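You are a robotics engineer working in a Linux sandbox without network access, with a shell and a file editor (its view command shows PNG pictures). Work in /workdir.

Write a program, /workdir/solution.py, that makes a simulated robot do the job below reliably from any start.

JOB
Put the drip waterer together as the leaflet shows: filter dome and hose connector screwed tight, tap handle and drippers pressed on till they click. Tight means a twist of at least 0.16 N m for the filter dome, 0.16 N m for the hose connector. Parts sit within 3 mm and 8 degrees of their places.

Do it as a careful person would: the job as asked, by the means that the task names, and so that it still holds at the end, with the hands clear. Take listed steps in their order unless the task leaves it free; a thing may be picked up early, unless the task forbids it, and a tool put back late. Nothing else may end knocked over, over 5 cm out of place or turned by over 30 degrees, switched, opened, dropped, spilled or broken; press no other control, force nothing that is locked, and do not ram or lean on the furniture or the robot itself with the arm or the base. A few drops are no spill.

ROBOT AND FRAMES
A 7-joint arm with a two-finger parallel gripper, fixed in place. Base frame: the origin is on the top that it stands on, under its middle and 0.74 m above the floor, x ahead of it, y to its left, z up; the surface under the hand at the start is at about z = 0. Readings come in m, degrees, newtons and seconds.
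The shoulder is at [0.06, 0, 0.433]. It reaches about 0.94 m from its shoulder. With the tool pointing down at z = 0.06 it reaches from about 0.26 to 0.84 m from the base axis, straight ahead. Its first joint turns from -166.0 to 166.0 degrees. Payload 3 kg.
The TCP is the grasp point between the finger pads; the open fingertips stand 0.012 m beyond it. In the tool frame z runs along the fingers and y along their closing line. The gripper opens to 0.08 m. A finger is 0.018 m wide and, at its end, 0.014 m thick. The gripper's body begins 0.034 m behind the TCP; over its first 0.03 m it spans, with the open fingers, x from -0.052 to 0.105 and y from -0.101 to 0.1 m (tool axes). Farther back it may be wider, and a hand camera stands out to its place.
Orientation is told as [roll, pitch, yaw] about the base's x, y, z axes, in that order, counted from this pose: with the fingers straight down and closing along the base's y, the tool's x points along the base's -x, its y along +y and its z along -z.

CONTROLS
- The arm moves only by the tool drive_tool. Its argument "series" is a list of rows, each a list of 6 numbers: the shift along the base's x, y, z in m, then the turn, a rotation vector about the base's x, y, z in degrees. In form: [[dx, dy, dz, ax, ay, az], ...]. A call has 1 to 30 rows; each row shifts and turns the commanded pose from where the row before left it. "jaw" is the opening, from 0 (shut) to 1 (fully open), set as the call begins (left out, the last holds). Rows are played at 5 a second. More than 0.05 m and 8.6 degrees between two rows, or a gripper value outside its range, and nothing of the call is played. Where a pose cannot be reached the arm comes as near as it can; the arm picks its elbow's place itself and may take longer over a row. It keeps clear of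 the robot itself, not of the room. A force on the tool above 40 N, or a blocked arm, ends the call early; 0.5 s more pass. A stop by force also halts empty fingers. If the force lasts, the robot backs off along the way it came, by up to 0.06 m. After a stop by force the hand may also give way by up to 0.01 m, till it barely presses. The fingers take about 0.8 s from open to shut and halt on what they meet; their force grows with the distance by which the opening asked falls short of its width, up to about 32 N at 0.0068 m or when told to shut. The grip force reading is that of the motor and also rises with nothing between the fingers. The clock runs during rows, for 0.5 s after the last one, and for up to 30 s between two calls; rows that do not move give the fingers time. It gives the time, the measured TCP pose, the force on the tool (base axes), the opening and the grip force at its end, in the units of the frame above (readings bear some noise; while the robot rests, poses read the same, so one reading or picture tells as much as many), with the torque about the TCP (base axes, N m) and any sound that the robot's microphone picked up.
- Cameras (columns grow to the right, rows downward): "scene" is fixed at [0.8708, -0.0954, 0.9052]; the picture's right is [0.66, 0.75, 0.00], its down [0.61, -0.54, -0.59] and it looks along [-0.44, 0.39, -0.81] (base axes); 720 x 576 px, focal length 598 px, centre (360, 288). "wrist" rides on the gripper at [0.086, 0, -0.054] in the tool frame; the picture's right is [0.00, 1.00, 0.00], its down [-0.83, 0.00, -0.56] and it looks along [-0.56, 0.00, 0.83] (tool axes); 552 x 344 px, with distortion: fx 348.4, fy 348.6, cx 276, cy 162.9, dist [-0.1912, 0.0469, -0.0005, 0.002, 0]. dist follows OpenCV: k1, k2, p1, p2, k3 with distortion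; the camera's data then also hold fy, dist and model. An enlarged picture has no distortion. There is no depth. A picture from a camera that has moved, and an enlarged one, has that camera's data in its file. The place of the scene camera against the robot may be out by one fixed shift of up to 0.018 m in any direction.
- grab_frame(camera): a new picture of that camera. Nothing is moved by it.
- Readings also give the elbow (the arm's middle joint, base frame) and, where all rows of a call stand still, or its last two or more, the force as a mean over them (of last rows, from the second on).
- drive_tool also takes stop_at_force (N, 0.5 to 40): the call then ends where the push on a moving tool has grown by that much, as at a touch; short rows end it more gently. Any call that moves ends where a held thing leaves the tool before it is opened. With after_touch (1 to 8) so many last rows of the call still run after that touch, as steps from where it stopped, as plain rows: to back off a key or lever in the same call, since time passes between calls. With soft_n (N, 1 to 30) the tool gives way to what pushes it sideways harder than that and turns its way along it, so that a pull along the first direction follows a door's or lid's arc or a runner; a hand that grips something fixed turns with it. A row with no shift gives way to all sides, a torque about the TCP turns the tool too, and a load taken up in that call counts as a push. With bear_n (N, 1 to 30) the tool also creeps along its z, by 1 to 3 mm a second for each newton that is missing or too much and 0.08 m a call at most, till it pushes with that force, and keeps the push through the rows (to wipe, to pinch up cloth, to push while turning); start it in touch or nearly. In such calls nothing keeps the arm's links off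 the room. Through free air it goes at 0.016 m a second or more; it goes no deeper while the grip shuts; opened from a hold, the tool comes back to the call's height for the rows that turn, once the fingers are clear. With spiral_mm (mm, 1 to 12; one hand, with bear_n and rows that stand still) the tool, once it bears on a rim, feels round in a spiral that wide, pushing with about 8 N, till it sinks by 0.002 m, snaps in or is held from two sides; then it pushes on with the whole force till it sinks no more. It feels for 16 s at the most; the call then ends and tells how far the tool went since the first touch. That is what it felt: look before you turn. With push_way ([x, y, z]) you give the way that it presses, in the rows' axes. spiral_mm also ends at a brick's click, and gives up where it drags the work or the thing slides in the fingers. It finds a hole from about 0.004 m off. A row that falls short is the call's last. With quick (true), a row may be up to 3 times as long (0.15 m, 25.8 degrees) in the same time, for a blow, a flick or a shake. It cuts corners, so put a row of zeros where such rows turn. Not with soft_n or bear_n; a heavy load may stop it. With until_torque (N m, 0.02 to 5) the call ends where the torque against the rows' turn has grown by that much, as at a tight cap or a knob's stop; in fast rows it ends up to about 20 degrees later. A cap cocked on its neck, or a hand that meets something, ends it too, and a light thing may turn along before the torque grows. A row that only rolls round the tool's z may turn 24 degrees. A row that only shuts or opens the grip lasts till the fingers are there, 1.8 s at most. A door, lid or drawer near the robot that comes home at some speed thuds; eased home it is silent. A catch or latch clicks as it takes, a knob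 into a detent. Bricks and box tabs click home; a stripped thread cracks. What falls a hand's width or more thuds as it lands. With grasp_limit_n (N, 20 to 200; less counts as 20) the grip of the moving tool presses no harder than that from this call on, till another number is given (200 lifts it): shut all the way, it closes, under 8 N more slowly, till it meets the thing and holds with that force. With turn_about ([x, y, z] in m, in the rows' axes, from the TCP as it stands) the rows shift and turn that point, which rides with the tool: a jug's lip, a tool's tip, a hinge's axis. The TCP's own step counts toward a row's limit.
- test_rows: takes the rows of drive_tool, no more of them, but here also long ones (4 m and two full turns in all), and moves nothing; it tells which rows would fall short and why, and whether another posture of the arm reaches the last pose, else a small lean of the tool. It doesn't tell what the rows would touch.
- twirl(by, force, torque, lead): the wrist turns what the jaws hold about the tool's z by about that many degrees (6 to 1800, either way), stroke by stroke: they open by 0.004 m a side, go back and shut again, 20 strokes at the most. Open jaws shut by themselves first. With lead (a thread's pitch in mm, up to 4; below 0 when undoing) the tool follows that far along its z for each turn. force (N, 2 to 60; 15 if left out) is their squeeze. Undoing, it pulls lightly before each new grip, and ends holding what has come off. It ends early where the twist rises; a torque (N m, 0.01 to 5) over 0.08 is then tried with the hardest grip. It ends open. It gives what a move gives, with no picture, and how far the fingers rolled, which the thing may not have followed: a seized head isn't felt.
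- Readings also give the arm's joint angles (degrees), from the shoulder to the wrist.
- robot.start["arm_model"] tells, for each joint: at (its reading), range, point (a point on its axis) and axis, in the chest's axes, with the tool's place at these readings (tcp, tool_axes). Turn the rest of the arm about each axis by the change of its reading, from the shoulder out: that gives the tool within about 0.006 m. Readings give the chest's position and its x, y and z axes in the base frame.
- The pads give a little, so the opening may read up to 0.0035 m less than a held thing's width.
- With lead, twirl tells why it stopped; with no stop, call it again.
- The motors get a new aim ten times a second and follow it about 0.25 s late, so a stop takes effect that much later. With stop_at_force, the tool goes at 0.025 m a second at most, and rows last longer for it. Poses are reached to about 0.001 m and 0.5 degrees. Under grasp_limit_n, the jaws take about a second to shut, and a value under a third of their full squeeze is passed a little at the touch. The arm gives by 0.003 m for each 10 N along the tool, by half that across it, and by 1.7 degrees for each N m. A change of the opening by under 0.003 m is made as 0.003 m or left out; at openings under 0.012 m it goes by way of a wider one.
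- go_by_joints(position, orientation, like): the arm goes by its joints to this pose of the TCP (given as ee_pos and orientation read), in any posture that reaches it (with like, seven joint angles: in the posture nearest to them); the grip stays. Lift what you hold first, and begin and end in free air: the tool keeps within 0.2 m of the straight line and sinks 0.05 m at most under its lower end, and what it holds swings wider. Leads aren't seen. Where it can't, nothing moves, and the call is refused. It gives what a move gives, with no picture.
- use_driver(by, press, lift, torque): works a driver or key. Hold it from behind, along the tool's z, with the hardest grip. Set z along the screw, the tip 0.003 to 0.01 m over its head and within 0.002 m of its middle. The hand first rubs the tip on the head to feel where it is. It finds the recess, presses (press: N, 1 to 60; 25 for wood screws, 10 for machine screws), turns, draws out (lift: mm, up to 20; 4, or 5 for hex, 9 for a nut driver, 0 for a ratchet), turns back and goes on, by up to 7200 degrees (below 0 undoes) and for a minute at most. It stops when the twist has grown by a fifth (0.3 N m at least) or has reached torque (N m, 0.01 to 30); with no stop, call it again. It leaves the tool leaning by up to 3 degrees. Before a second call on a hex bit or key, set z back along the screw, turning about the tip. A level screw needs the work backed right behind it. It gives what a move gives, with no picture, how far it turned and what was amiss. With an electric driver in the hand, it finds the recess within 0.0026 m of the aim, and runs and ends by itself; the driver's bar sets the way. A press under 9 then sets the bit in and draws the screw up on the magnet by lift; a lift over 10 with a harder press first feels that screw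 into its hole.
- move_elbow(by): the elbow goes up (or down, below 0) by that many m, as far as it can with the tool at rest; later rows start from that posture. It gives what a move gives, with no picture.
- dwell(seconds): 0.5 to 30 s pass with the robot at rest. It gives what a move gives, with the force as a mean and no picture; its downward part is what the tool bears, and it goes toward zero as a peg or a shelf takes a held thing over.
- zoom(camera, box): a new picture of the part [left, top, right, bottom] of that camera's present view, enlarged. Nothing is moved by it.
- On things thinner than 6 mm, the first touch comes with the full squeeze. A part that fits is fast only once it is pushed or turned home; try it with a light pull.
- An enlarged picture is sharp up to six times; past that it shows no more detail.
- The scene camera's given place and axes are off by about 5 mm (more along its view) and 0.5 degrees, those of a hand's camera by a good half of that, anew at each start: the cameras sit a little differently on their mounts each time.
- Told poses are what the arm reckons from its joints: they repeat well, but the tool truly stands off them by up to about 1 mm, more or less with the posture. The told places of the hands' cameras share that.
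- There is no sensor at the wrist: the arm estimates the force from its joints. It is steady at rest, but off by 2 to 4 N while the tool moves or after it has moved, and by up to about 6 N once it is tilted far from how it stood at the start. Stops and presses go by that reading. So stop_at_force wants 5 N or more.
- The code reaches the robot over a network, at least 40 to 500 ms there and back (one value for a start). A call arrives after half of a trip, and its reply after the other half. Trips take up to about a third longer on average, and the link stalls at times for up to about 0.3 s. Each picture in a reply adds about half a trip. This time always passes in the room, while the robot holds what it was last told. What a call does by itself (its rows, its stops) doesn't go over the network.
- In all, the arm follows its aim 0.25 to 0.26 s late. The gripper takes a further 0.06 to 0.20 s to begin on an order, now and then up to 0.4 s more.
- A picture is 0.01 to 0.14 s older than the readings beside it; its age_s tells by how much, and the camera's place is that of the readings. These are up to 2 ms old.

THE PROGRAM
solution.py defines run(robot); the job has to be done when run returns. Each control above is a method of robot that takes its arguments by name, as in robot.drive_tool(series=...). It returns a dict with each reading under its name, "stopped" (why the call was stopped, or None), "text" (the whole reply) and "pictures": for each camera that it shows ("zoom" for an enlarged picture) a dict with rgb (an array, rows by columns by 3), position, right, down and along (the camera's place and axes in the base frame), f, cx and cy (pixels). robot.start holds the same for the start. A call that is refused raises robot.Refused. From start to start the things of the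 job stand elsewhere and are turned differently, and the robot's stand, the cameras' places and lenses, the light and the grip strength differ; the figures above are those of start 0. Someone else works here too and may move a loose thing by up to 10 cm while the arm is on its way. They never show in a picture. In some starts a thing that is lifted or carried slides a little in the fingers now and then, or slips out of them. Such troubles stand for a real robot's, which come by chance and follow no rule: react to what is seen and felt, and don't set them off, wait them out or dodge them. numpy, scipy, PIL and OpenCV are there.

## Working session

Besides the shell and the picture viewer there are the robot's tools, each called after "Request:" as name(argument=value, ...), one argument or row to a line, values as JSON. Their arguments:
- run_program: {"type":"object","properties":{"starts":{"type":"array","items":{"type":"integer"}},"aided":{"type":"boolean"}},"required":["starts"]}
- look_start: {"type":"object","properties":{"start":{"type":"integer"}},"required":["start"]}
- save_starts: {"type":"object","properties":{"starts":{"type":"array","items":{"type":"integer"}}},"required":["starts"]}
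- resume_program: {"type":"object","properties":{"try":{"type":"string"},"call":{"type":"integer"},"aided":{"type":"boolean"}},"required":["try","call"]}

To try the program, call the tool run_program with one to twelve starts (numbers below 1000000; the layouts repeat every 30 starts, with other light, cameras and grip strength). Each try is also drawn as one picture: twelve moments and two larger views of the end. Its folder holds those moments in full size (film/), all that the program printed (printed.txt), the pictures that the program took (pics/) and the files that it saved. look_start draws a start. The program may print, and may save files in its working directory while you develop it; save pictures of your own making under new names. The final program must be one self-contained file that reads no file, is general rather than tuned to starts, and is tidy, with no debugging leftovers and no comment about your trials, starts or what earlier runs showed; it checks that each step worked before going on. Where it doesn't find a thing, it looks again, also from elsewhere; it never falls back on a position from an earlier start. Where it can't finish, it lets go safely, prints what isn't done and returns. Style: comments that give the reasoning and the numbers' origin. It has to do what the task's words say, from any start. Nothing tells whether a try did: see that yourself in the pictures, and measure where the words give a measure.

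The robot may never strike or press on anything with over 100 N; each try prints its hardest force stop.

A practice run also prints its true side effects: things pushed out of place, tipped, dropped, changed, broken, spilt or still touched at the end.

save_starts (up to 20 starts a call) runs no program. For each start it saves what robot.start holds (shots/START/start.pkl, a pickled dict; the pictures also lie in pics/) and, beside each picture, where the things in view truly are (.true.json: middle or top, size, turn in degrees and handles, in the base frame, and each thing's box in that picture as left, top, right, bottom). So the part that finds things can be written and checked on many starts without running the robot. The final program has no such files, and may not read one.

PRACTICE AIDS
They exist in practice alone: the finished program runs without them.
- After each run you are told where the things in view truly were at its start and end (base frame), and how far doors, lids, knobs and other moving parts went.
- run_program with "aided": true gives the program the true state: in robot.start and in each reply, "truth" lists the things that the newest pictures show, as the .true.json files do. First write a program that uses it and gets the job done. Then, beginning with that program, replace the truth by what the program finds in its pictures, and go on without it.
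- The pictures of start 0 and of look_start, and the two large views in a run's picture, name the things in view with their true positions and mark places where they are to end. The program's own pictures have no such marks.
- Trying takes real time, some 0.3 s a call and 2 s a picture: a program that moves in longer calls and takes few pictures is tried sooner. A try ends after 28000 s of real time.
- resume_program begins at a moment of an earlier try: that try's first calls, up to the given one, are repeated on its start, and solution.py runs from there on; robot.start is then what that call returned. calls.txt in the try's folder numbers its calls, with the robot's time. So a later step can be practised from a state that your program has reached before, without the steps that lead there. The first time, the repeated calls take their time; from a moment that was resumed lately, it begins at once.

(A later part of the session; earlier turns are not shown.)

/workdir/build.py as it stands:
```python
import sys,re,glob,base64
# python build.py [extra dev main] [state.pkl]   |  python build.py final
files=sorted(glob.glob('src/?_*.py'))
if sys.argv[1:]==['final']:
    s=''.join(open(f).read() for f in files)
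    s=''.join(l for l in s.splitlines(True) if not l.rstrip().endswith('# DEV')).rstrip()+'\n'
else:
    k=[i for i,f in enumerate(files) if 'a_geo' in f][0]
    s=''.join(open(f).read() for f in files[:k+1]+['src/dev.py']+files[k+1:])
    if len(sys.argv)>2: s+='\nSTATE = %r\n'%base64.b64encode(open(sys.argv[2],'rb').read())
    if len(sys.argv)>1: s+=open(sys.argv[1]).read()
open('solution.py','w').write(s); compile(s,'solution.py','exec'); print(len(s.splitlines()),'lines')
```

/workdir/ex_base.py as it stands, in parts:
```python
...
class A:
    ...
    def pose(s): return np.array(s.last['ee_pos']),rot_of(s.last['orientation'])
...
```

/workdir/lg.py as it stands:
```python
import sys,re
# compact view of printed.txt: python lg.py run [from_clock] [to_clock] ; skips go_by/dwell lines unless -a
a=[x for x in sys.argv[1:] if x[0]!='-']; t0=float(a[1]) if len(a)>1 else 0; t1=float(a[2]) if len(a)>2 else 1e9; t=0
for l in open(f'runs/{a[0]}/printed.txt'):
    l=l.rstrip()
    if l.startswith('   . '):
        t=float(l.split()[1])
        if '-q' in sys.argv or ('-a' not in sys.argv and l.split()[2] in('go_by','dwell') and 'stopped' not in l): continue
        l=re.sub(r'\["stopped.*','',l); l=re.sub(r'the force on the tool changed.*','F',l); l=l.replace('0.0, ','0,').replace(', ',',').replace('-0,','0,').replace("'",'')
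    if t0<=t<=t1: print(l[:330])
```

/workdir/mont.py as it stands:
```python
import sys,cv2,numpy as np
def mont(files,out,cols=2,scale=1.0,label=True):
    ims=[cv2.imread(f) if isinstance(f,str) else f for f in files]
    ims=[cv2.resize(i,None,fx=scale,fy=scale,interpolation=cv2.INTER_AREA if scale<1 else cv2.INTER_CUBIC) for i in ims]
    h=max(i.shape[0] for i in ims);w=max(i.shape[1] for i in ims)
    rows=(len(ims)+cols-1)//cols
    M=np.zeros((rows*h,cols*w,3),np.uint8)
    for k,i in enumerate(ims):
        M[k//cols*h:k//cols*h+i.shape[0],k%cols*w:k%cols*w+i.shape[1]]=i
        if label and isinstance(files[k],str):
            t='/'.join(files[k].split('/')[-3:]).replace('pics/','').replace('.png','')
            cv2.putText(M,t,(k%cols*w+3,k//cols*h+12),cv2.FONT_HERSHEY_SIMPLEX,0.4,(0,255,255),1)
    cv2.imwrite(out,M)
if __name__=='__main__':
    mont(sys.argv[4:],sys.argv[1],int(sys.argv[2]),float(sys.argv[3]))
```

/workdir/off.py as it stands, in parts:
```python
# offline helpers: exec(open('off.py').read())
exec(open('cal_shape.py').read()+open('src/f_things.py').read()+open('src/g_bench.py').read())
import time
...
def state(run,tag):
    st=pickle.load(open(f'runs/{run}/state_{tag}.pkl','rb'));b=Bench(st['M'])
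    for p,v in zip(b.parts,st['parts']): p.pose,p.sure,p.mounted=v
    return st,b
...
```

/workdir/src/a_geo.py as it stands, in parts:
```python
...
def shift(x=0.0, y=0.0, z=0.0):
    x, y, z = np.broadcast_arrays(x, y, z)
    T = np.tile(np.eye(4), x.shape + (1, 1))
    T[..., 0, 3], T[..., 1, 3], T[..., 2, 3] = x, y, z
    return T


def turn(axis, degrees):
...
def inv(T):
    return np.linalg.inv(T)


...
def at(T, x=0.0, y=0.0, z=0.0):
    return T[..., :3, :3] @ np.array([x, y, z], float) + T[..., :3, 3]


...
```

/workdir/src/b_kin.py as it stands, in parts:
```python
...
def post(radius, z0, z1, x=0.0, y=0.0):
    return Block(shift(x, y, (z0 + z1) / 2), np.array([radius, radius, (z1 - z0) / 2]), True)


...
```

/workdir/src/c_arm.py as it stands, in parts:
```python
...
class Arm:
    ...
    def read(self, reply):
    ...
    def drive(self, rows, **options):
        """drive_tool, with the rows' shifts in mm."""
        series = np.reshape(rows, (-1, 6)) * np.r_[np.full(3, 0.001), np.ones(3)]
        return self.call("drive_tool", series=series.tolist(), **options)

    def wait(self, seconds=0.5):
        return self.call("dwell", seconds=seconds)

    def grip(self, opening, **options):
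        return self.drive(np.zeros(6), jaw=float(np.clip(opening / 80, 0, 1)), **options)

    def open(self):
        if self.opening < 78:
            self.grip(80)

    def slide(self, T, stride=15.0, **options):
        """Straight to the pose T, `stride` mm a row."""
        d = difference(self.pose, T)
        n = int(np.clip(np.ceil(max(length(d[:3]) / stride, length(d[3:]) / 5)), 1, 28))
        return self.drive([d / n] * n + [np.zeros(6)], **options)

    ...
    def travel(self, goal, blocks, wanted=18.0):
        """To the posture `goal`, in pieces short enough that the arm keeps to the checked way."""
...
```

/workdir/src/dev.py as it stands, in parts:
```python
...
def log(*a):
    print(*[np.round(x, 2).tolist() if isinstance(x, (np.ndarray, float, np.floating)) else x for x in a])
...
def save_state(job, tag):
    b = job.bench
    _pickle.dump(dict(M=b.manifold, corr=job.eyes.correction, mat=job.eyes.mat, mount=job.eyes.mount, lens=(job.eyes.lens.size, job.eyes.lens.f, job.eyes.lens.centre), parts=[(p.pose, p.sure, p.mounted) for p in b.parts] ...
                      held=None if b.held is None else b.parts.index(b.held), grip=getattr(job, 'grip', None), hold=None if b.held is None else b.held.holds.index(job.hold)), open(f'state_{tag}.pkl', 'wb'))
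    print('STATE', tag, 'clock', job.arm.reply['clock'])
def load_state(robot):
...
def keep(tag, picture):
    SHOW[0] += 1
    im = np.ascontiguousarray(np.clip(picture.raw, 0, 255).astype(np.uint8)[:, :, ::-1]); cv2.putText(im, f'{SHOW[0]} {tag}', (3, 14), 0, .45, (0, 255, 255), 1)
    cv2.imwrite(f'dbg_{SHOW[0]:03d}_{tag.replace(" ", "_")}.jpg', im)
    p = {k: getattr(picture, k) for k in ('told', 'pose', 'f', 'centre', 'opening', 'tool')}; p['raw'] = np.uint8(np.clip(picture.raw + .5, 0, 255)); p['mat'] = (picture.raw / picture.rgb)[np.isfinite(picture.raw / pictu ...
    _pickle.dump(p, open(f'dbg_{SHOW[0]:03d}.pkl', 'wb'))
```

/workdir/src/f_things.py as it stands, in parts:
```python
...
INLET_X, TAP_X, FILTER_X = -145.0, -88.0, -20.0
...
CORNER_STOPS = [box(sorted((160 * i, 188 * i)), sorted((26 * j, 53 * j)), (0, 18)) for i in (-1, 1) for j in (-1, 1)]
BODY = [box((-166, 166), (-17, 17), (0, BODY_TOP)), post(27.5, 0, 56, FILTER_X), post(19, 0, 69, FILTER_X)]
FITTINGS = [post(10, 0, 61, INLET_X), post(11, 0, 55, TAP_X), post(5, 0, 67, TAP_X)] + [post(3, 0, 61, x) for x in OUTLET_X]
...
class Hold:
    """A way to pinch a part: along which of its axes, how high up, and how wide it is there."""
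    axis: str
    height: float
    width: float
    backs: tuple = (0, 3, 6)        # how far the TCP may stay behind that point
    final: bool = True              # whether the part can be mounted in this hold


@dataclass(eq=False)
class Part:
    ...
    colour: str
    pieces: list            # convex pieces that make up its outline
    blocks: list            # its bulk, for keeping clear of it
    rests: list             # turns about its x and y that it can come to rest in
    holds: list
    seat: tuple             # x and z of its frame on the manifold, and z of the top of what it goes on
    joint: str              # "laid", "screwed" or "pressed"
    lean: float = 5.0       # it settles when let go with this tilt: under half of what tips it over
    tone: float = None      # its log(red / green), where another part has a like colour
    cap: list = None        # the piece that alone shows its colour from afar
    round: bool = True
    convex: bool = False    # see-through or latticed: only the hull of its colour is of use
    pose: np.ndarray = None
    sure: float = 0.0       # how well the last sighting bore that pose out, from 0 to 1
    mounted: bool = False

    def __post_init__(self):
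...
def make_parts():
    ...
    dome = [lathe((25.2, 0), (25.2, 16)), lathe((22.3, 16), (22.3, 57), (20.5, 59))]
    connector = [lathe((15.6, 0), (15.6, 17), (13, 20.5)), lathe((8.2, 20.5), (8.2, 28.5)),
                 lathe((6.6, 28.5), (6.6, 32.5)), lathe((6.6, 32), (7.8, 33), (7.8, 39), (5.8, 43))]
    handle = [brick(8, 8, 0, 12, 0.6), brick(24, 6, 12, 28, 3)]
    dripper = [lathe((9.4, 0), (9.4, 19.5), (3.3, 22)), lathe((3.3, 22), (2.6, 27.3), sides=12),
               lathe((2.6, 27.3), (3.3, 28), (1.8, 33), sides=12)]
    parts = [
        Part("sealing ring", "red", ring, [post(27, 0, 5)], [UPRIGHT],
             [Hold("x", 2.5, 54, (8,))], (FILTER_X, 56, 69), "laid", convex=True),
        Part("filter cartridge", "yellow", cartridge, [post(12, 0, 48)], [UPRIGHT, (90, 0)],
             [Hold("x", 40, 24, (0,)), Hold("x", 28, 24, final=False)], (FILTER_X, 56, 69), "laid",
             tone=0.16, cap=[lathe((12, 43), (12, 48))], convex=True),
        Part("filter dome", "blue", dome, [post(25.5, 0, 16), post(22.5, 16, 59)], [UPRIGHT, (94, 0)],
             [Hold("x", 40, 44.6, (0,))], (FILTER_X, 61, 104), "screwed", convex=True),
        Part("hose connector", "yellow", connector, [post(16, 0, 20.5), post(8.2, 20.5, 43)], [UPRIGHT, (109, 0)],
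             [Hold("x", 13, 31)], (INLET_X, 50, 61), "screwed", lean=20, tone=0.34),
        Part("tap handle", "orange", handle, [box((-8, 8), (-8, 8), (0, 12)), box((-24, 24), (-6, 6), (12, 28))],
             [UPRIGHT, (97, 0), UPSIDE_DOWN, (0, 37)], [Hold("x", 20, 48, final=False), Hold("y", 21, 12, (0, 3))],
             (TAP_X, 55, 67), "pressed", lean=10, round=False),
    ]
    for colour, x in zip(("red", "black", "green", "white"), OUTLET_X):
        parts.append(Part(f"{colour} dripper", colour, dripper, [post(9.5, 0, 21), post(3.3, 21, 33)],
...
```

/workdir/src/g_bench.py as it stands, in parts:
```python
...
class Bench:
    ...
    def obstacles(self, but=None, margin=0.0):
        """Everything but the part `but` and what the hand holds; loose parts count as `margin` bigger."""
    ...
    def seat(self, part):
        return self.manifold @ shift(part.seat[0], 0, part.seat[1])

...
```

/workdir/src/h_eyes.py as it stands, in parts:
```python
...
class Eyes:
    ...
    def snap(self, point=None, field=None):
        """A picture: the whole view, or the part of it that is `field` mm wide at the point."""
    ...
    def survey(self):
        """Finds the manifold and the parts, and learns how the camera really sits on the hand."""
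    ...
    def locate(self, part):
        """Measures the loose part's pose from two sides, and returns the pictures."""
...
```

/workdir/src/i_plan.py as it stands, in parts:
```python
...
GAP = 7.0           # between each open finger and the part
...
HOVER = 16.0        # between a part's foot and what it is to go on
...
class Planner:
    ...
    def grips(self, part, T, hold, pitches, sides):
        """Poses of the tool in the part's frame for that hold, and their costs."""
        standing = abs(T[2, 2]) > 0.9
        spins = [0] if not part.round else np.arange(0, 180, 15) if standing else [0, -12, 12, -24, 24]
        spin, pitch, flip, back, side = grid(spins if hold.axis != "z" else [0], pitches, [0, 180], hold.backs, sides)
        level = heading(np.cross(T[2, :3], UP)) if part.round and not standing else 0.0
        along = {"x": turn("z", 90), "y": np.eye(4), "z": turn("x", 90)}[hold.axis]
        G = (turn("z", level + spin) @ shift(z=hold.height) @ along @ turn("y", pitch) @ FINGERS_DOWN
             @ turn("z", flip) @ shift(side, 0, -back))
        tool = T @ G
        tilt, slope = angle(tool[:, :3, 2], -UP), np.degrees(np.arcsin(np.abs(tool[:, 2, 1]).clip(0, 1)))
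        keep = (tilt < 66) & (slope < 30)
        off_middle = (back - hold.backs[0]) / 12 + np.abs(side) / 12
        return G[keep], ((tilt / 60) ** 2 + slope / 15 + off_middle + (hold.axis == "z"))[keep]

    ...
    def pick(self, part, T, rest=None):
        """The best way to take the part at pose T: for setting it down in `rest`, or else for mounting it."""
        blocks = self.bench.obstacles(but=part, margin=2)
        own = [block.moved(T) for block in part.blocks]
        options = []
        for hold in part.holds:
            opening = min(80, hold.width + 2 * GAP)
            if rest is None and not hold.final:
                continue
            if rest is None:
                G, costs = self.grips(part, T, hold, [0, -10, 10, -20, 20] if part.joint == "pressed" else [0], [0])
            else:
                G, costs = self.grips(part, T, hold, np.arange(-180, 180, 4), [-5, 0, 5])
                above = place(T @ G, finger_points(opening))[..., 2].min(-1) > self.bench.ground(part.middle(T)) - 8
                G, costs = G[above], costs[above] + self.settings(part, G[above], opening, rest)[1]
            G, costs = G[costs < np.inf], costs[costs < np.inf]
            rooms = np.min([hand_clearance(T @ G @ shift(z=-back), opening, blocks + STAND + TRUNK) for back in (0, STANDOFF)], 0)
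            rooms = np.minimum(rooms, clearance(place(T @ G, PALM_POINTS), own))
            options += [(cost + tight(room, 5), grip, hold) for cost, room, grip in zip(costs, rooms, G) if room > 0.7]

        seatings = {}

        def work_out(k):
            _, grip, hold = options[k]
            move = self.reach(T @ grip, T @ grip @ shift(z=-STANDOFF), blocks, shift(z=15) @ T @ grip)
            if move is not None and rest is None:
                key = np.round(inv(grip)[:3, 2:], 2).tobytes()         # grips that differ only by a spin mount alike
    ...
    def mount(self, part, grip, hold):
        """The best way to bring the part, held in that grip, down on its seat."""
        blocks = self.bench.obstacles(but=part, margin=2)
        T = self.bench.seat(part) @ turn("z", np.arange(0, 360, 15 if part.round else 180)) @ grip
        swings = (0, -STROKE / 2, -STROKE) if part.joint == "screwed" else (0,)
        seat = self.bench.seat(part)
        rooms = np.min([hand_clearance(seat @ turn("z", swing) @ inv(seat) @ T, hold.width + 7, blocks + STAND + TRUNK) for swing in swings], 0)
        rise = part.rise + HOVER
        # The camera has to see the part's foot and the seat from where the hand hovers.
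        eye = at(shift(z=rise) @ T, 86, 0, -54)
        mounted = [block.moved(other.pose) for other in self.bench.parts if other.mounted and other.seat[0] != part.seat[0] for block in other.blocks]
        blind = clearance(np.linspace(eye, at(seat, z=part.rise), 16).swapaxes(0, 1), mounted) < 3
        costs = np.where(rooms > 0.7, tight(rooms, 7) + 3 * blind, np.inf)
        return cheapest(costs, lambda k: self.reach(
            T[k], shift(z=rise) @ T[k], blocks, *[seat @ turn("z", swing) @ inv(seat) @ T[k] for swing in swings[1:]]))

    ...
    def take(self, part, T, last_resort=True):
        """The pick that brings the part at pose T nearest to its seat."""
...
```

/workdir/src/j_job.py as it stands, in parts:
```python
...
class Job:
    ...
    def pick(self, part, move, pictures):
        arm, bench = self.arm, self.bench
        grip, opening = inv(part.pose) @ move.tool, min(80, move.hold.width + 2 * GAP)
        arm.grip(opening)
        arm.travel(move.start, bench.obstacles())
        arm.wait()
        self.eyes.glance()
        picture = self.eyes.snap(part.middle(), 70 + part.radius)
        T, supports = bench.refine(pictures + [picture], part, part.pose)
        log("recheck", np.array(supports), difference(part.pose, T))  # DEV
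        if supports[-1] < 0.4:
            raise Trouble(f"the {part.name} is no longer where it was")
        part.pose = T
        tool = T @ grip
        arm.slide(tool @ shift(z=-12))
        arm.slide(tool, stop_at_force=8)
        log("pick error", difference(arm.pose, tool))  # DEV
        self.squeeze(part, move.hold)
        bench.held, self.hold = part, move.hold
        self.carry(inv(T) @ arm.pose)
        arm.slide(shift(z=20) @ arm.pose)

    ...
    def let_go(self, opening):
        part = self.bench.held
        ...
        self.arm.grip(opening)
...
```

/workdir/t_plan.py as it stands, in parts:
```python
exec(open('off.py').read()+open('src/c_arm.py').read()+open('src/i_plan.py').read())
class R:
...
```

```bash
cd /workdir; cat > dm.py <<'EOF'
import glob,sys
from mont import mont
# python dm.py run [pattern|!pattern] [from] [to] -> v/a.png
f=sorted(glob.glob(f'runs/{sys.argv[1]}/dbg*.jpg')); pat=sys.argv[2] if len(sys.argv)>2 else ''
n=lambda x:int(x.split('dbg_')[1][:3])
f=[x for x in f if ((pat[1:] not in x) if pat[:1]=='!' else any(p in x for p in pat.split('|')))]
if len(sys.argv)>3: f=[x for x in f if int(sys.argv[3])<=n(x)<=int(sys.argv[4])]
print(len(f)); mont(f,'v/a.png',4 if len(f)>6 else 3 if len(f)>4 else 2,0.6 if len(f)>6 else 0.8,False)
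EOF
python lg.py 009_start0 0 150 -a | grep -v "guess\|go_by"| cut -c1-190; python dm.py 009_start0 '!refine'
```

```text
   . 60.1 dwell  {seconds: 0.5} [191.4,351.4,124.1] [0.1,0.1,90.1] F [0.4,-0.5,-2.5] T [0.05,0.06,-0.1] w 80.0 0.0
   . 64.1 dwell  {seconds: 0.5} [172.4,360.4,124.1] [0,-0.1,30.3] F [-1.2,-0.2,-2.1] T [0.07,-0.22,-0.02] w 80.0 0.1
located sealing ring [190.26, 370.69, 20.8] tilt 0.19 heading -128.06
   . 65.8 drive [0,0,0,0,0,0.0] {jaw: 0.85} [172.4,360.4,124.1] [0,-0.1,29.8] F [-0.7,-1.0,-2.0] T [0.15,-0.16,-0.02] w 68.1 0.0
   . 70.0 dwell  {seconds: 0.5} [189.7,370.5,63.0] [-0.2,0.1,120.6] F [-0.4,0.7,-1.6] T [-0.16,-0.03,-0.01] w 68.1 0.1
recheck [0.98, 0.94, 1.0] [0.32, -0.25, -0.19, 0.03, 0.03, 0.68]
   . 71.8 drive [0.9,-0.1,-28.4,0.2,0.1,0.6]  [190.3,370.2,34.7] [0,-0.4,121.1] F [0.2,0.1,-1.1] T [0.05,0.04,0.04] w 68.1 0.0
   . 73.0 drive [0.3,0.2,-12.1,-0.2,-0.3,0.1] {stop_at_force: 8} [191.0,370.6,22.1] [-0.1,0.1,121.1] F [-0.7,-0.7,-0.4] T [0.09,-0.12,-0.08] w 68.1 0.1
pick error [-0.43, -0.17, 0.5, 0.22, 0.05, 0.13]
   . 74.5 drive [0,0,0,0,0,0.0] {jaw: 0.625,grasp_limit_n: 20} [191.1,370.6,22.0] [-0.1,0.1,121.2] F [-0.5,1.0,-2.6] T [-0.09,-0.12,-0.07] w 50.4 0.8
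   . 75.6 dwell  {seconds: 0.5} [191.1,370.6,22.0] [-0.1,0.1,121.2] F [-0.6,0.9,-2.6] T [-0.09,-0.12,-0.06] w 50.4 1.3
   . 76.8 drive [0,0,0,0,0,0.0] {jaw: 0.575,grasp_limit_n: 20} [190.7,370.4,22.0] [-0.1,0.1,121.0] F [-2.5,-0.5,-1.9] T [-0.01,-0.08,-0.18] w 48.1 6.4
   . 77.9 dwell  {seconds: 0.5} [190.7,370.4,22.0] [-0.1,0.1,121.0] F [-2.8,-0.6,-1.8] T [-0.05,-0.05,-0.22] w 48.1 6.1
   . 79.1 drive [0,0,20,0,0,0.0]  [190.3,370.5,42.1] [-0.3,0,121.2] F [-2.6,0.3,-1.0] T [0.01,-0.35,-0.01] w 42.1 0.1 stopped in row 3: the held thing left the tool; the commanded pose is no
   . 87.4 dwell  {seconds: 0.5} [420.1,310.7,89.0] [0.1,0.2,-135.2] F [-0.9,0,-1.2] T [0.02,-0.13,-0.05] w 45.3 0.0
STATE hover0 clock 87.4
   . 88.6 drive [0.4,0,-13.2,0,0,-0.0]  [420.6,311.1,75.7] [0.1,0.2,-135.1] F [0.5,-0.6,-0.7] T [0.11,0.04,-0.04] w 45.3 0.1
   . 89.8 dwell  {seconds: 0.5} [420.6,311.0,75.8] [0.1,0.2,-135.2] F [0.4,-0.6,-0.7] T [0.12,0.04,-0.04] w 45.3 0.1
   . 91.4 drive [-0.1,-0.3,-10,0,0,-0.0] {stop_at_force: 5} [420.2,310.7,67.1] [0,0.2,-135.2] F [0.4,0.7,0.7] T [-0.06,0,-0.06] w 45.3 0.2
foot [-20.31, 0.04, 63.3]
   . 92.5 dwell  {seconds: 0.5} [420.2,310.7,67.1] [0,0.2,-135.2] F [0.4,0.7,0.8] T [-0.06,0,-0.06] w 45.3 0.1
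   . 93.7 drive [0,0,0,0,0,0.0] {jaw: 0.8} [420,310.6,65.7] [0,0.2,-135.2] F [-1.9,-0.4,-1.9] T [-0.01,-0.23,-0.04] w 64.4 0.0
   . 95.1 drive [0,0,40,0,0,0.0]  [420.6,310.3,105.4] [0,0.2,-135.2] F [1.0,-0.3,-0.1] T [-0.03,0.06,-0.08] w 64.4 0.0
   . 96.2 dwell  {seconds: 0.5} [420.5,310.4,105.4] [0,0.2,-135.2] F [1.0,-0.3,-0.1] T [-0.02,0.06,-0.08] w 64.4 0.1
   . 97.6 drive [0,0,0,0,0,0.0] {jaw: 1.0} [420.5,310.4,105.4] [0,0.2,-135.2] F [1.0,-0.3,0.0] T [-0.03,0.06,-0.09] w 80.0 0.1
   . 100.7 dwell  {seconds: 0.5} [147.7,449.2,135.7] [0.1,0.1,-120.0] F [0,-0.2,-0.5] T [-0.07,0,-0.02] w 80.0 0.0
   . 104.6 dwell  {seconds: 0.5} [157.5,429.9,134.9] [0,0.1,-179.9] F [-0.6,-1.4,-0.9] T [0.13,-0.01,0.04] w 80.0 0.1
located filter cartridge [137.39, 430.17, 31.31] tilt 0.47 heading 11.98
   . 107.5 drive [0,0,0,0,0,0.0] {jaw: 0.475} [157.5,429.9,134.7] [0,0.1,-179.9] F [-0.6,-1.5,-0.8] T [0.14,-0.02,0.05] w 38.0 0.1
   . 109.7 dwell  {seconds: 0.5} [137.6,430.9,87.6] [0,-0.5,-163.9] F [0.7,1.4,-0.5] T [-0.11,-0.01,-0.02] w 38.0 0.1
recheck [0.83, 0.82, 0.86] [0.1, -0.25, 0.16, 0.01, -0.11, -4.98]
   . 111.5 drive [0,-1.0,-28.1,0.1,-0.1,-5.0]  [137.5,429.7,59.6] [0,-0.4,-168.8] F [0.4,-1.7,-2.0] T [0.3,0.01,-0.03] w 38.0 0.1
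   . 112.8 drive [0,0.2,-12.1,0,0,-0.1] {stop_at_force: 8} [137.6,429.1,47.0] [0,-0.4,-168.7] F [0.8,0.5,-1.4] T [0,0.02,-0.03] w 38.0 0.1
pick error [-0.06, 0.81, 0.47, 0.03, -0.04, -0.16]
   . 114.4 drive [0,0,0,0,0,0.0] {jaw: 0,grasp_limit_n: 20} [137.6,429.1,47.0] [0,-0.4,-168.7] F [0.8,0.6,-1.5] T [-0.01,0.01,-0.03] w 23.7 19.0
   . 115.6 drive [0,0,20,0,0,0.0]  [137.6,429.1,67.1] [0,-0.4,-168.7] F [-2.5,-1.7,-1.7] T [0.12,-0.21,-0.02] w 23.7 19.7
   . 120.8 dwell  {seconds: 0.5} [420.1,309.5,124.5] [-0.1,-0.1,-164.7] F [-0.9,1.0,-1.3] T [-0.02,-0.14,-0.08] w 23.7 19.4
STATE hover1 clock 120.8
   . 122.1 drive [0.5,0.2,-13.1,-0.1,-0.1,-0.1]  [420.5,309.9,111.4] [-0.1,-0.1,-164.7] F [0.5,0.9,0.9] T [-0.11,0,-0.11] w 23.7 19.0
   . 123.2 dwell  {seconds: 0.5} [420.4,309.9,111.4] [-0.1,-0.1,-164.7] F [0.4,1.0,1.0] T [-0.11,-0.01,-0.11] w 23.7 19.4
   . 124.6 drive [0.2,-0.2,-38.0,-0.1,-0.1,-0.1] {stop_at_force: 5} [420.4,309.6,105.3] [0.2,0,-165.1] F [-2.1,-1.9,-2.1] T [0.26,-0.16,-0.04] w 23.7 19.2 stopped in row 4: F
foot [-20.16, -0.24, 65.87]
   . 125.7 dwell  {seconds: 0.5} [420.4,309.6,105.3] [0.2,0,-165.1] F [-2.2,-1.7,-2.4] T [0.25,-0.15,-0.04] w 23.7 18.9
   . 128.5 drive [0,0,0,0,0,0.0] {bear_n: 8} [420.5,309.7,105.2] [0.2,0,-165.1] F [-5.1,-4.3,8.2] T [0.2,-0.12,-0.04] w 23.7 19.3
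foot [-20.06, -0.14, 65.77]
   . 131.1 drive [0,0,0,0,0,0.0] {bear_n: 14} [421.2,310.1,94.5] [0.2,0,-165.1] F [-2.5,-2.2,8.4] T [0.11,0.04,-0.06] w 23.7 18.7
foot [-19.36, 0.26, 55.07]
   . 133.7 drive [0,0,0,0,0,0.0] {bear_n: 20} [421.8,310.3,89.6] [0,0.3,-165.2] F [-0.3,-6.2,17.7] T [-0.2,-0.02,0.05] w 23.7 19.3
foot [-18.59, 0.65, 50.17]
   . 135.4 drive [0,0,0,0,0,0.0] {jaw: 0.425} [421.7,310.4,88.0] [0,0.3,-165.2] F [1.4,1.0,-0.7] T [-0.03,0.13,0.01] w 33.6 0.1
   . 136.8 drive [0,0,40,0,0,0.0]  [420.7,310.5,121.5] [0.3,0,-164.8] F [0,-0.3,-2.4] T [0.04,0.08,-0.05] w 33.6 0.0
   . 137.9 dwell  {seconds: 0.5} [420.7,310.5,121.3] [0.3,0,-164.8] F [0.1,-0.5,-2.4] T [0.05,0.09,-0.05] w 33.6 0.2
   . 139.3 drive [0,0,0,0,0,0.0] {jaw: 1.0} [420.7,310.5,121.3] [0.3,0,-164.8] F [0,-0.5,-2.3] T [0.04,0.08,-0.04] w 80.0 0.1
   . 145.3 dwell  {seconds: 0.5} [91.1,409.0,140.8] [0.2,0.1,-120.2] F [1.7,-0.1,0.0] T [0,0.16,0.02] w 80.0 0.0
   . 149.0 dwell  {seconds: 0.5} [101.4,391.0,140.4] [0.1,0,-180.0] F [-1.0,0.9,-0.2] T [-0.03,-0.16,-0.01] w 80.0 0.0
located filter dome [78.64, 389.35, 36.02] tilt 0.73 heading 31.49
14
```

View /workdir/v/a.png

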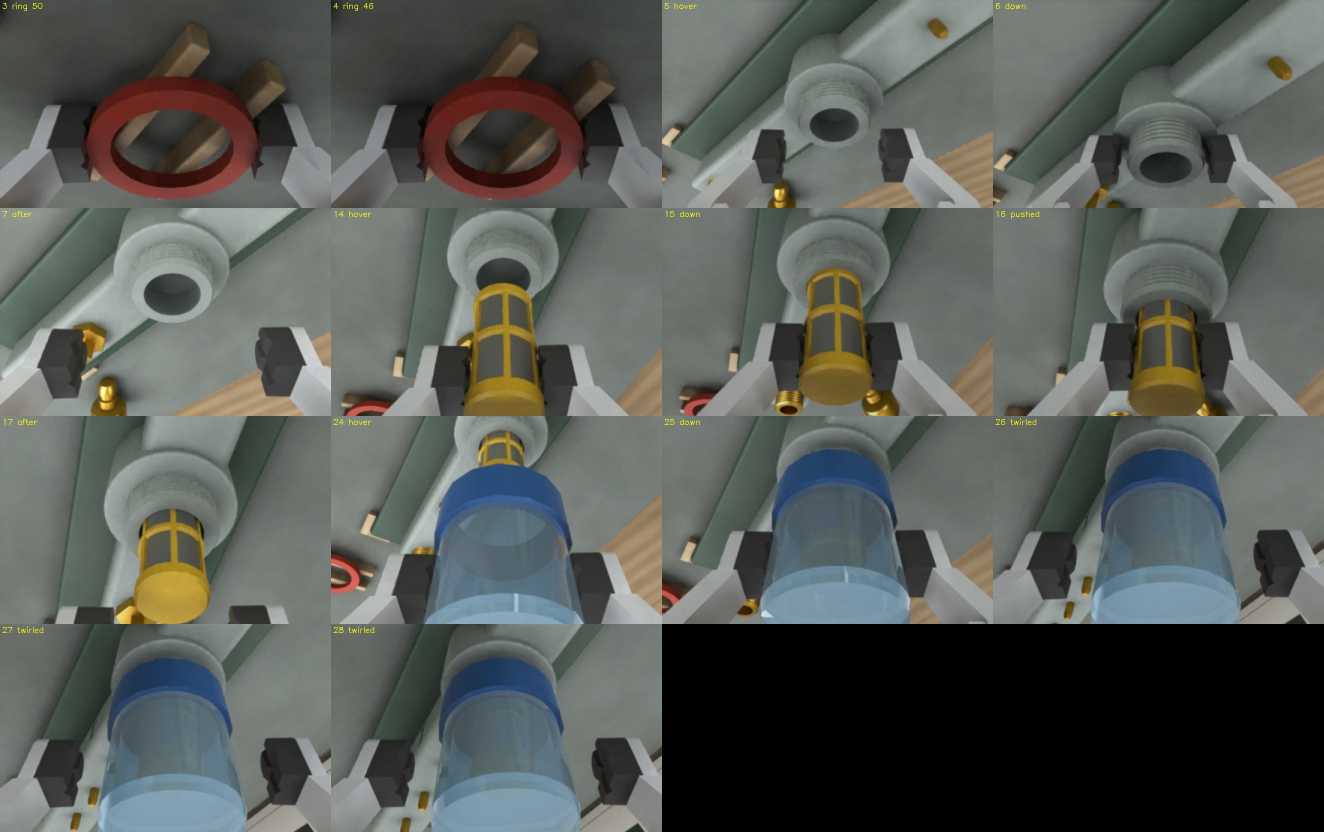

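```bash
cd /workdir; grep -o "sound[^']*" runs/009_start0/printed.txt | sort | uniq -c
python - <<'EOF'
s=open('src/f_things.py').read()
s=s.replace('''    final: bool = True              # whether the part can be mounted in this hold
''','''    final: bool = True              # whether the part can be mounted in this hold
    out: float = 0.0                # how far the pinch is from the part's axis
''')
s=s.replace('''[Hold("x", 2.5, 54, (8,))], (FILTER_X, 56, 69), "laid", convex=True)''','''[Hold("x", 2.5, 9, (8,), out=22.5)], (FILTER_X, 55, 69), "laid", drop=16, convex=True)''')
s=s.replace('''    tone: float = None ''','''    drop: float = 0.0       # how far over its seat it has to be let go
    tone: float = None ''')
s=s.replace('(FILTER_X, 56, 69)','(FILTER_X, 55, 69)').replace('(FILTER_X, 61, 104)','(FILTER_X, 60, 103)').replace('post(27.5, 0, 56, FILTER_X), post(19,','post(27.5, 0, 55, FILTER_X), post(18.5,')
s=s.replace('Hold("x", 40, 44.6, (0,))','Hold("x", 40, 46, (0,))')
open('src/f_things.py','w').write(s)
s=open('src/i_plan.py').read()
s=s.replace("np.arange(0, 180, 15) if standing","np.arange(0, 360 if hold.out else 180, 15) if standing").replace("@ shift(z=hold.height) @ along","@ shift(hold.out, 0, hold.height) @ along")
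s=s.replace('''        T = self.bench.seat(part) @ turn("z", np.arange(0, 360, 15 if part.round else 180)) @ grip
''','''        seat = self.bench.seat(part)
        T = seat @ shift(z=part.drop) @ turn("z", np.arange(0, 360, 15 if part.round else 180)) @ grip
''').replace('''        seat = self.bench.seat(part)
        rooms''','''        rooms''').replace("rise = part.rise + HOVER","rise = part.rise - part.drop + HOVER").replace("room > 0.7]","room > 0.4]").replace("rooms > 0.7,","rooms > 0.4,")
s=s.replace("opening = min(80, hold.width + 2 * GAP)","opening = hold.opening")
open('src/i_plan.py','w').write(s)
s=open('src/f_things.py').read()
s=s.replace('''# how far the pinch is from the part's axis
''','''# how far the pinch is from the part's axis

    @property
    def opening(self):
        """7 mm to spare on each side; inside the ring there is room for 4."""
        return self.width + (8 if self.out else 14)
''')
open('src/f_things.py','w').write(s)
s=open('src/j_job.py').read()
s=s.replace("min(80, move.hold.width + 2 * GAP)","move.hold.opening")
open('src/j_job.py','w').write(s)
EOF
sed -i '/^GAP = /d' src/i_plan.py
cat > m1.py <<'EOF'
def run(robot):
    job=load_state(robot)
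    arm,eyes,bench,planner=job.arm,job.eyes,job.bench,job.planner
    ring=bench.parts[0]
    job.squeeze=lambda part,hold: arm.grip(0,grasp_limit_n=20 if part is ring else 200)
    foot=lambda:log('foot',at(inv(bench.manifold)@arm.pose@inv(job.grip)))
    look=lambda tag,z=5:keep(tag,eyes.snap(at(arm.pose@inv(job.grip),z=z),120))
    for part in bench.parts[:3]:
        pics=eyes.locate(part); m=planner.take(part,part.pose); job.pick(part,m,pics); arm.wait(); look('lifted')
        m=planner.mount(part,job.grip,job.hold); arm.travel(m.start,bench.obstacles()); arm.wait()
        look('hover'); save_state(job,'hover%d'%bench.parts.index(part))
        arm.slide(shift(z=part.rise-part.drop+5)@m.tool)
        arm.slide(shift(z=-2 if part is ring else -2)@m.tool,stride=3,stop_at_force=5)
        foot(); arm.wait(); look('down')
        if part is bench.parts[1]:
            for f in (6,9,12,15,18):
                arm.drive([np.zeros(6)]*10,bear_n=f); foot()
            look('pushed')
        if part.joint=='screwed':
            save_state(job,'touch'); T0=arm.pose
            for k in range(12):
                r=arm.drive([[0,0,0,0,0,-6]]*20,bear_n=5,until_torque=0.12); foot()
                if r['stopped']: break
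                arm.grip(54); arm.drive([[0,0,0,0,0,20]]*6); arm.grip(0)
            look('stopped'); save_state(job,'stopped')
            for k in range(8):
                r=arm.drive([[0,0,0,0,0,-1.5]]*2+[np.zeros(6)]*2)
                if abs(r['wrist_torque'][2])>0.4: break
            break
        job.let_go(job.hold.width+10); part.mounted=True; arm.wait(); look('let go')
        arm.slide(shift(z=30)@arm.pose); arm.wait(); keep('after',eyes.snap(at(bench.seat(part),z=10),120))
EOF
python build.py m1.py runs/008_start0/state_survey.pkl
```

```text
1430 lines
```

Request:
resume_program(
  try="008_start0",
  call=47,
)

```text
start 0: the program ran to its end; ended at 193 s after 117 calls; force stops 1, the hardest at 40 N; side effects: dw bowl is still touched; picture: runs/010_start0/film.png
truly, at the start (base frame, m): sealing ring middle [0.19, 0.37, 0.021], turned 0.0 degrees; filter cartridge middle [0.138, 0.43, 0.032], turned 65.0 degrees; filter dome middle [0.079, 0.389, 0.038], turned -7.0 degrees; hose connector middle [0.255, 0.229, 0.021], turned 42.0 degrees; tap handle middle [0.69, 0.203, 0.016], turned 43.0 degrees; red dripper middle [0.72, 0.319, 0.018], turned 126.0 degrees; black dripper middle [0.703, 0.414, 0.018], turned 0.0 degrees; green dripper middle [0.823, 0.364, 0.018], turned -11.0 degrees; white dripper middle [0.787, 0.412, 0.018], turned -9.0 degrees; waterer leaflet middle [0.44, 0.585, 0.134], turned 0.0 degrees; drip manifold middle [0.44, 0.31, 0.039], turned 0.0 degrees; watering board middle [0.44, 0.315, 0.009], turned 0.0 degrees
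truly, at the end (base frame, m): sealing ring middle [0.419, 0.31, 0.057], turned 0.0 degrees; filter dome middle [0.42, 0.31, 0.095], turned -116.0 degrees; hose connector middle [0.256, 0.227, 0.021], turned 15.0 degrees; tap handle middle [0.69, 0.204, 0.016], turned 43.0 degrees; red dripper middle [0.717, 0.316, 0.018], turned -135.0 degrees; black dripper middle [0.703, 0.41, 0.018], turned -99.0 degrees; green dripper middle [0.822, 0.361, 0.018], turned -110.0 degrees; white dripper middle [0.786, 0.408, 0.018], turned -108.0 degrees; drip manifold middle [0.44, 0.31, 0.039], turned 0.0 degrees; watering board middle [0.44, 0.315, 0.009], turned 0.0 degrees; waterer leaflet middle [0.44, 0.585, 0.134], turned 0.0 degrees
ool changed by as much as was asked; the commanded pose now lies on the row's line, as far along as the tool got ['stops so far: 1, the hardest at 40 N', "stopped in row 16: the force on the tool changed by as much as was asked; the commanded pose now lies on the row's line, as far along as the tool got"]
foot [-19.44, 0.41, 65.48]
   . 176.4 dwell  {'seconds': 0.5} [420.8, 310.5, 104.9] [0.1, 0.0, 75.3] F [1.6, -1.5, -0.9] T [-0.01, -0.09, -0.05] w 46.0 31.9  ['stops so far: 1, the hardest at 40 N']
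STATE touch clock 176.4
   . 181.7 drive [0.0, 0.0, 0.0, 0.0, 0.0, -120.0] {'bear_n': 5, 'until_torque': 0.12} [421.0, 310.3, 104.5] [0.2, 0.1, -6.7] F [-0.7, 0.9, 0.6] T [-0.04, -0.05, 0.0] w 46.0 31.7 stopped in row 15: the torque grew by the amount asked; the commanded pose is now the measured one ['stops so far: 1, the hardest at 40 N', 'stopped in row 15: the torque grew by the amount asked; the commanded pose is now the measured one']
foot [-19.1, -0.37, 65.08]
STATE stopped clock 181.7
   . 183.3 drive [0.0, 0.0, 0.0, 0.0, 0.0, -3.0]  [421.0, 310.3, 104.5] [0.2, 0.2, -9.4] F [-0.6, 0.7, -1.2] T [-0.11, -0.12, 0.04] w 45.8 31.6  ['stops so far: 1, the hardest at 40 N']
   . 184.7 drive [0.0, 0.0, 0.0, 0.0, 0.0, -3.0]  [421.0, 310.2, 104.5] [0.2, 0.2, -12.5] F [-0.4, -0.6, -1.2] T [0.0, -0.11, -0.04] w 45.8 32.2  ['stops so far: 1, the hardest at 40 N']
   . 186.1 drive [0.0, 0.0, 0.0, 0.0, 0.0, -3.0]  [420.9, 310.2, 104.5] [0.2, 0.2, -15.6] F [-2.4, 0.8, -0.6] T [-0.12, -0.34, -0.02] w 45.8 32.5  ['stops so far: 1, the hardest at 40 N']
   . 187.6 drive [0.0, 0.0, 0.0, 0.0, 0.0, -3.0]  [420.9, 310.2, 104.4] [0.2, 0.2, -18.6] F [0.0, -0.7, 0.6] T [-0.02, -0.09, -0.03] w 45.8 31.5  ['stops so far: 1, the hardest at 40 N']
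   . 189.0 drive [0.0, 0.0, 0.0, 0.0, 0.0, -3.0]  [420.9, 310.2, 104.4] [0.2, 0.2, -21.4] F [-1.3, 0.1, -0.5] T [-0.05, -0.19, -0.05] w 45.8 31.9  ['stops so far: 1, the hardest at 40 N']
   . 190.4 drive [0.0, 0.0, 0.0, 0.0, 0.0, -3.0]  [420.9, 310.2, 104.4] [0.2, 0.2, -24.4] F [-0.4, 0.7, -1.9] T [-0.03, -0.06, -0.01] w 45.8 31.6  ['stops so far: 1, the hardest at 40 N']
   . 191.8 drive [0.0, 0.0, 0.0, 0.0, 0.0, -3.0]  [420.9, 310.2, 104.4] [0.2, 0.2, -27.5] F [0.9, -0.5, -1.7] T [0.09, 0.13, -0.03] w 45.8 32.0  ['stops so far: 1, the hardest at 40 N']
   . 193.2 drive [0.0, 0.0, 0.0, 0.0, 0.0, -3.0]  [420.9, 310.1, 104.4] [0.2, 0.2, -30.5] F [0.8, -0.9, -0.8] T [0.09, 0.08, -0.08] w 45.8 31.7  ['stops so far: 1, the hardest at 40 N']
```

```bash
cd /workdir; sed -i "s/l=re.sub(r'\\\\\[\"stopped.\*','',l);/l=re.sub(r'\\\\[.stop(ped|s so).*','',l);/" lg.py; python lg.py 010_start0 0 178 | grep -v "guess"| cut -c1-230; grep -n "hardest" runs/010_start0/printed.txt | head -1 | cut -c1-600; python dm.py 010_start0 '!refine'
```

```text
located sealing ring [190.29, 370.58, 20.94] tilt 0.15 heading -132.21
   . 66.3 drive [0,0,0,0,0,0.0] {jaw: 0.2125} [172.5,360.4,124.1] [0,-0.1,30.2] F [-1.0,0.1,-2.1] T [0.05,-0.17,-0.03] w 16.8 0.1
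recheck [0.97, 0.94, 0.99] [0.21, 0.22, -0.23, -0.06, -0.03, 1.15]
   . 70.5 drive [1.2,0.3,-27.9,-0.1,-0.1,1.1]  [191.4,348.3,40.9] [-0.1,-0.4,1.9] F [-1.4,-0.7,-1.4] T [0.07,-0.17,0.04] w 16.8 0.0
   . 71.9 drive [-0.1,0,-12.2,0.1,0.3,0.2] {stop_at_force: 8} [191.1,348.4,30.6] [0.2,-0.1,2.4] F [-1.0,1.0,-2.2] T [-0.04,-0.05,0.06] w 16.8 0.0 stopped in row 2: F
pick error [0.19, -0.1, -1.91, -0.15, -0.04, -0.33]
   . 73.1 drive [0,0,0,0,0,0.0] {jaw: 0,grasp_limit_n: 20} [191.1,348.4,30.6] [0.2,-0.1,2.4] F [-1.0,1.0,-2.1] T [-0.03,-0.05,0.05] w 7.8 22.8
   . 74.3 drive [0,0,20,0,0,0.0]  [191.1,348.3,50.9] [0.2,0,2.4] F [0.7,1.2,-1.6] T [-0.11,0.11,-0.01] w 7.8 22.4
STATE hover0 clock 80.9
   . 82.2 drive [-0.1,-0.2,-10.9,0,0,0.0]  [420,287.8,86.3] [0.1,0,0.3] F [0.1,0.5,-1.0] T [0.11,0.01,-0.08] w 7.8 23.3
   . 83.4 drive [0.3,0.3,-5.0,0,0,0.0] {stop_at_force: 5} [419.6,287.7,82.0] [0.1,0,0.3] F [-0.5,0.3,-2.0] T [0.09,0.01,-0.06] w 7.8 22.4 stopped in row 3: the force on the tool passed its limit at 40 N (the readings are from afte
foot [-20.72, -0.45, 69.67]
   . 86.1 drive [0,0,0,0,0,0.0] {jaw: 0.2375} [419.7,287.8,82.1] [0.1,0,0.3] F [-0.4,0.2,-1.9] T [0.09,0.02,-0.06] w 18.9 0.1  
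   . 88.6 drive [0,0,30,0,0,0.0]  [419.3,287.7,112.2] [0.1,0,0.3] F [0.1,-1.6,-1.3] T [0.23,0.06,-0.07] w 18.9 0.1  
   . 91.3 drive [0,0,0,0,0,0.0] {jaw: 1.0} [419.4,287.7,112.0] [0.1,0,0.3] F [0.1,-1.6,-1.2] T [0.23,0.06,-0.07] w 80.0 0.1  
located filter cartridge [138.69, 431.89, 30.81] tilt 0.3 heading -124.66
   . 103.7 drive [0,0,0,0,0,0.0] {jaw: 0.475} [139.9,411.2,134.7] [0.1,0.2,90.1] F [-0.4,1.2,-1.1] T [-0.07,-0.05,-0.01] w 38.9 0.0  
recheck [0.94, 0.95, 0.91] [0.33, -0.17, 0.21, -0.18, 0.08, -0.75]
   . 108.2 drive [0.4,0.3,-27.7,-0.1,0.2,-0.5]  [138.5,432.1,59.5] [-0.1,-0.2,55.9] F [-1.1,-1.1,-0.1] T [0.04,-0.02,-0.08] w 38.9 0.2  
   . 109.5 drive [0.5,-0.3,-12.5,0,0.1,-0.0] {stop_at_force: 8} [139.6,431.7,46.4] [-0.1,-0.2,55.9] F [-1.0,0,-0.2] T [-0.05,-0.17,0.01] w 38.9 0.0  
pick error [-0.57, 0.08, 0.63, -0.05, 0.1, -0.05]
   . 110.7 drive [0,0,0,0,0,0.0] {jaw: 0,grasp_limit_n: 200} [139.5,431.6,46.4] [-0.1,-0.2,55.9] F [-1.0,0,-0.3] T [-0.06,-0.18,0.02] w 23.7 31.7  
   . 112.0 drive [0,0,20,0,0,0.0]  [139.6,431.5,66.4] [0,0.2,55.9] F [-0.1,0,-0.8] T [0.03,-0.01,-0.02] w 23.7 31.8  
STATE hover1 clock 118.4
   . 119.6 drive [-0.3,0.2,-11.1,0.1,-0.1,0.0]  [420.3,310.4,113.3] [0,0,60.0] F [-0.6,0,-0.1] T [0.03,-0.11,-0.04] w 23.7 32.4  
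   . 121.5 drive [0.7,0,-21.0,0.1,-0.1,0.0] {stop_at_force: 5} [421.8,311.1,101.6] [0,-0.1,60.0] F [-2.0,1.8,-4.6] T [-0.21,-0.38,-0.11] w 23.7 31.8 stopped in row 7: F
foot [-19.23, 0.74, 62.32]
   . 125.5 drive [0,0,0,0,0,0.0] {bear_n: 6} [421.8,311.2,100.5] [-0.1,-0.3,60.0] F [-2.0,2.2,3.9] T [-0.15,-0.36,-0.06] w 23.7 32.2  
foot [-19.1, 0.92, 61.22]
   . 128.1 drive [0,0,0,0,0,0.0] {bear_n: 9} [422.0,311.5,98.9] [-0.1,-0.3,60.0] F [-2.5,1.9,8.0] T [-0.21,-0.27,-0.02] w 23.7 31.9  
foot [-18.9, 1.22, 59.62]
   . 130.7 drive [0,0,0,0,0,0.0] {bear_n: 12} [422.0,311.3,94.1] [-0.1,-0.3,60.0] F [-2.2,0.5,9.5] T [-0.18,-0.13,-0.05] w 23.7 32.3  
foot [-18.9, 1.02, 54.82]
   . 133.3 drive [0,0,0,0,0,0.0] {bear_n: 15} [422.0,311.5,92.4] [-0.1,-0.4,60.0] F [-3.6,-2.1,16.5] T [-0.07,0.02,-0.09] w 23.7 32.4  
foot [-18.87, 1.28, 53.12]
   . 135.9 drive [0,0,0,0,0,0.0] {bear_n: 18} [422.1,311.5,92.4] [-0.1,-0.4,59.9] F [-4.0,-2.4,16.9] T [-0.07,-0.03,-0.11] w 23.7 32.1  
foot [-18.77, 1.28, 53.12]
   . 137.6 drive [0,0,0,0,0,0.0] {jaw: 0.425} [422.1,311.5,92.3] [-0.1,-0.5,59.9] F [-0.1,0.3,-0.1] T [-0.05,-0.09,-0.05] w 33.6 0.1  
   . 140.1 drive [0,0,30,0,0,0.0]  [421.1,310.2,114.7] [-0.1,-0.5,59.9] F [0.4,0.2,-0.2] T [0.01,-0.07,-0.05] w 33.6 0.0  
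   . 142.8 drive [0,0,0,0,0,0.0] {jaw: 1.0} [421.1,310.3,114.5] [-0.1,-0.5,59.9] F [0.4,0.2,-0.2] T [0.01,-0.07,-0.04] w 80.0 0.1  
located filter dome [79.47, 389.9, 35.91] tilt 0.99 heading -99.85
   . 153.7 drive [0,0,0,0,0,0.0] {jaw: 0.75} [71.8,371.2,140.8] [0.3,0,60.2] F [1.6,-1.5,-1.3] T [0.17,0.17,-0.1] w 60.0 0.0  
recheck [0.84, 0.84, 0.74] [-0.19, 0.29, -0.32, -0.55, 0.05, 3.24]
   . 157.7 drive [-0.2,1.2,-28.4,-0.5,-0.1,3.2]  [79.5,390.2,58.3] [-0.1,-0.6,78.9] F [-0.1,0.5,0.5] T [-0.02,0.02,-0.03] w 60.0 0.0  
   . 159.0 drive [-0.2,0.2,-12.2,-0.1,0.1,-0.0] {stop_at_force: 8} [79.2,390.2,45.6] [-0.1,-0.6,78.9] F [1.0,-0.8,-1.4] T [0.09,0.09,-0.04] w 60.0 0.0  
pick error [0.12, 0.19, 0.49, -0.14, 0.13, -0.01]
   . 160.8 drive [0,0,0,0,0,0.0] {jaw: 0,grasp_limit_n: 200} [79.1,390.1,45.6] [0.1,-0.2,79.0] F [-0.6,-0.7,-0.7] T [0.12,-0.05,-0.04] w 46.0 32.4  
   . 162.0 drive [0,0,20,0,0,0.0]  [79.4,390.1,65.7] [0.1,-0.2,79.0] F [1.0,0,-0.9] T [-0.02,0.04,-0.1] w 46.0 32.2  
STATE hover2 clock 170.3
   . 171.5 drive [0,-0.6,-10.9,0.1,0.3,-0.2]  [420.7,309.3,147.9] [0.3,0.1,74.8] F [-0.7,-0.4,-2.9] T [0.05,-0.07,-0.06] w 46.0 31.7  
   . 175.3 drive [-0.4,0.9,-50.5,-0.2,-0.2,0.3] {stop_at_force: 5} [420.8,310.5,104.9] [0.1,0,75.3] F [-0.4,0.1,-0.7] T [-0.01,-0.12,-0.06] w 46.0 31.7 stopped in row 16: F
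foot [-19.44, 0.41, 65.48]
STATE touch clock 176.4
23:   . 83.4 drive [0.3, 0.3, -5.0, 0.0, 0.0, 0.0] {'stop_at_force': 5} [419.6, 287.7, 82.0] [0.1, 0.0, 0.3] F [-0.5, 0.3, -2.0] T [0.09, 0.01, -0.06] w 7.8 22.4 stopped in row 3: the force on the tool passed its limit at 40 N (the readings are from after the stop); the commanded pose is now the measured one ['stops so far: 1, the hardest at 40 N', 'stopped in row 3: the force on the tool passed its limit at 40 N (the readings are from after the stop); the commanded pose is now the measured one']
15
```

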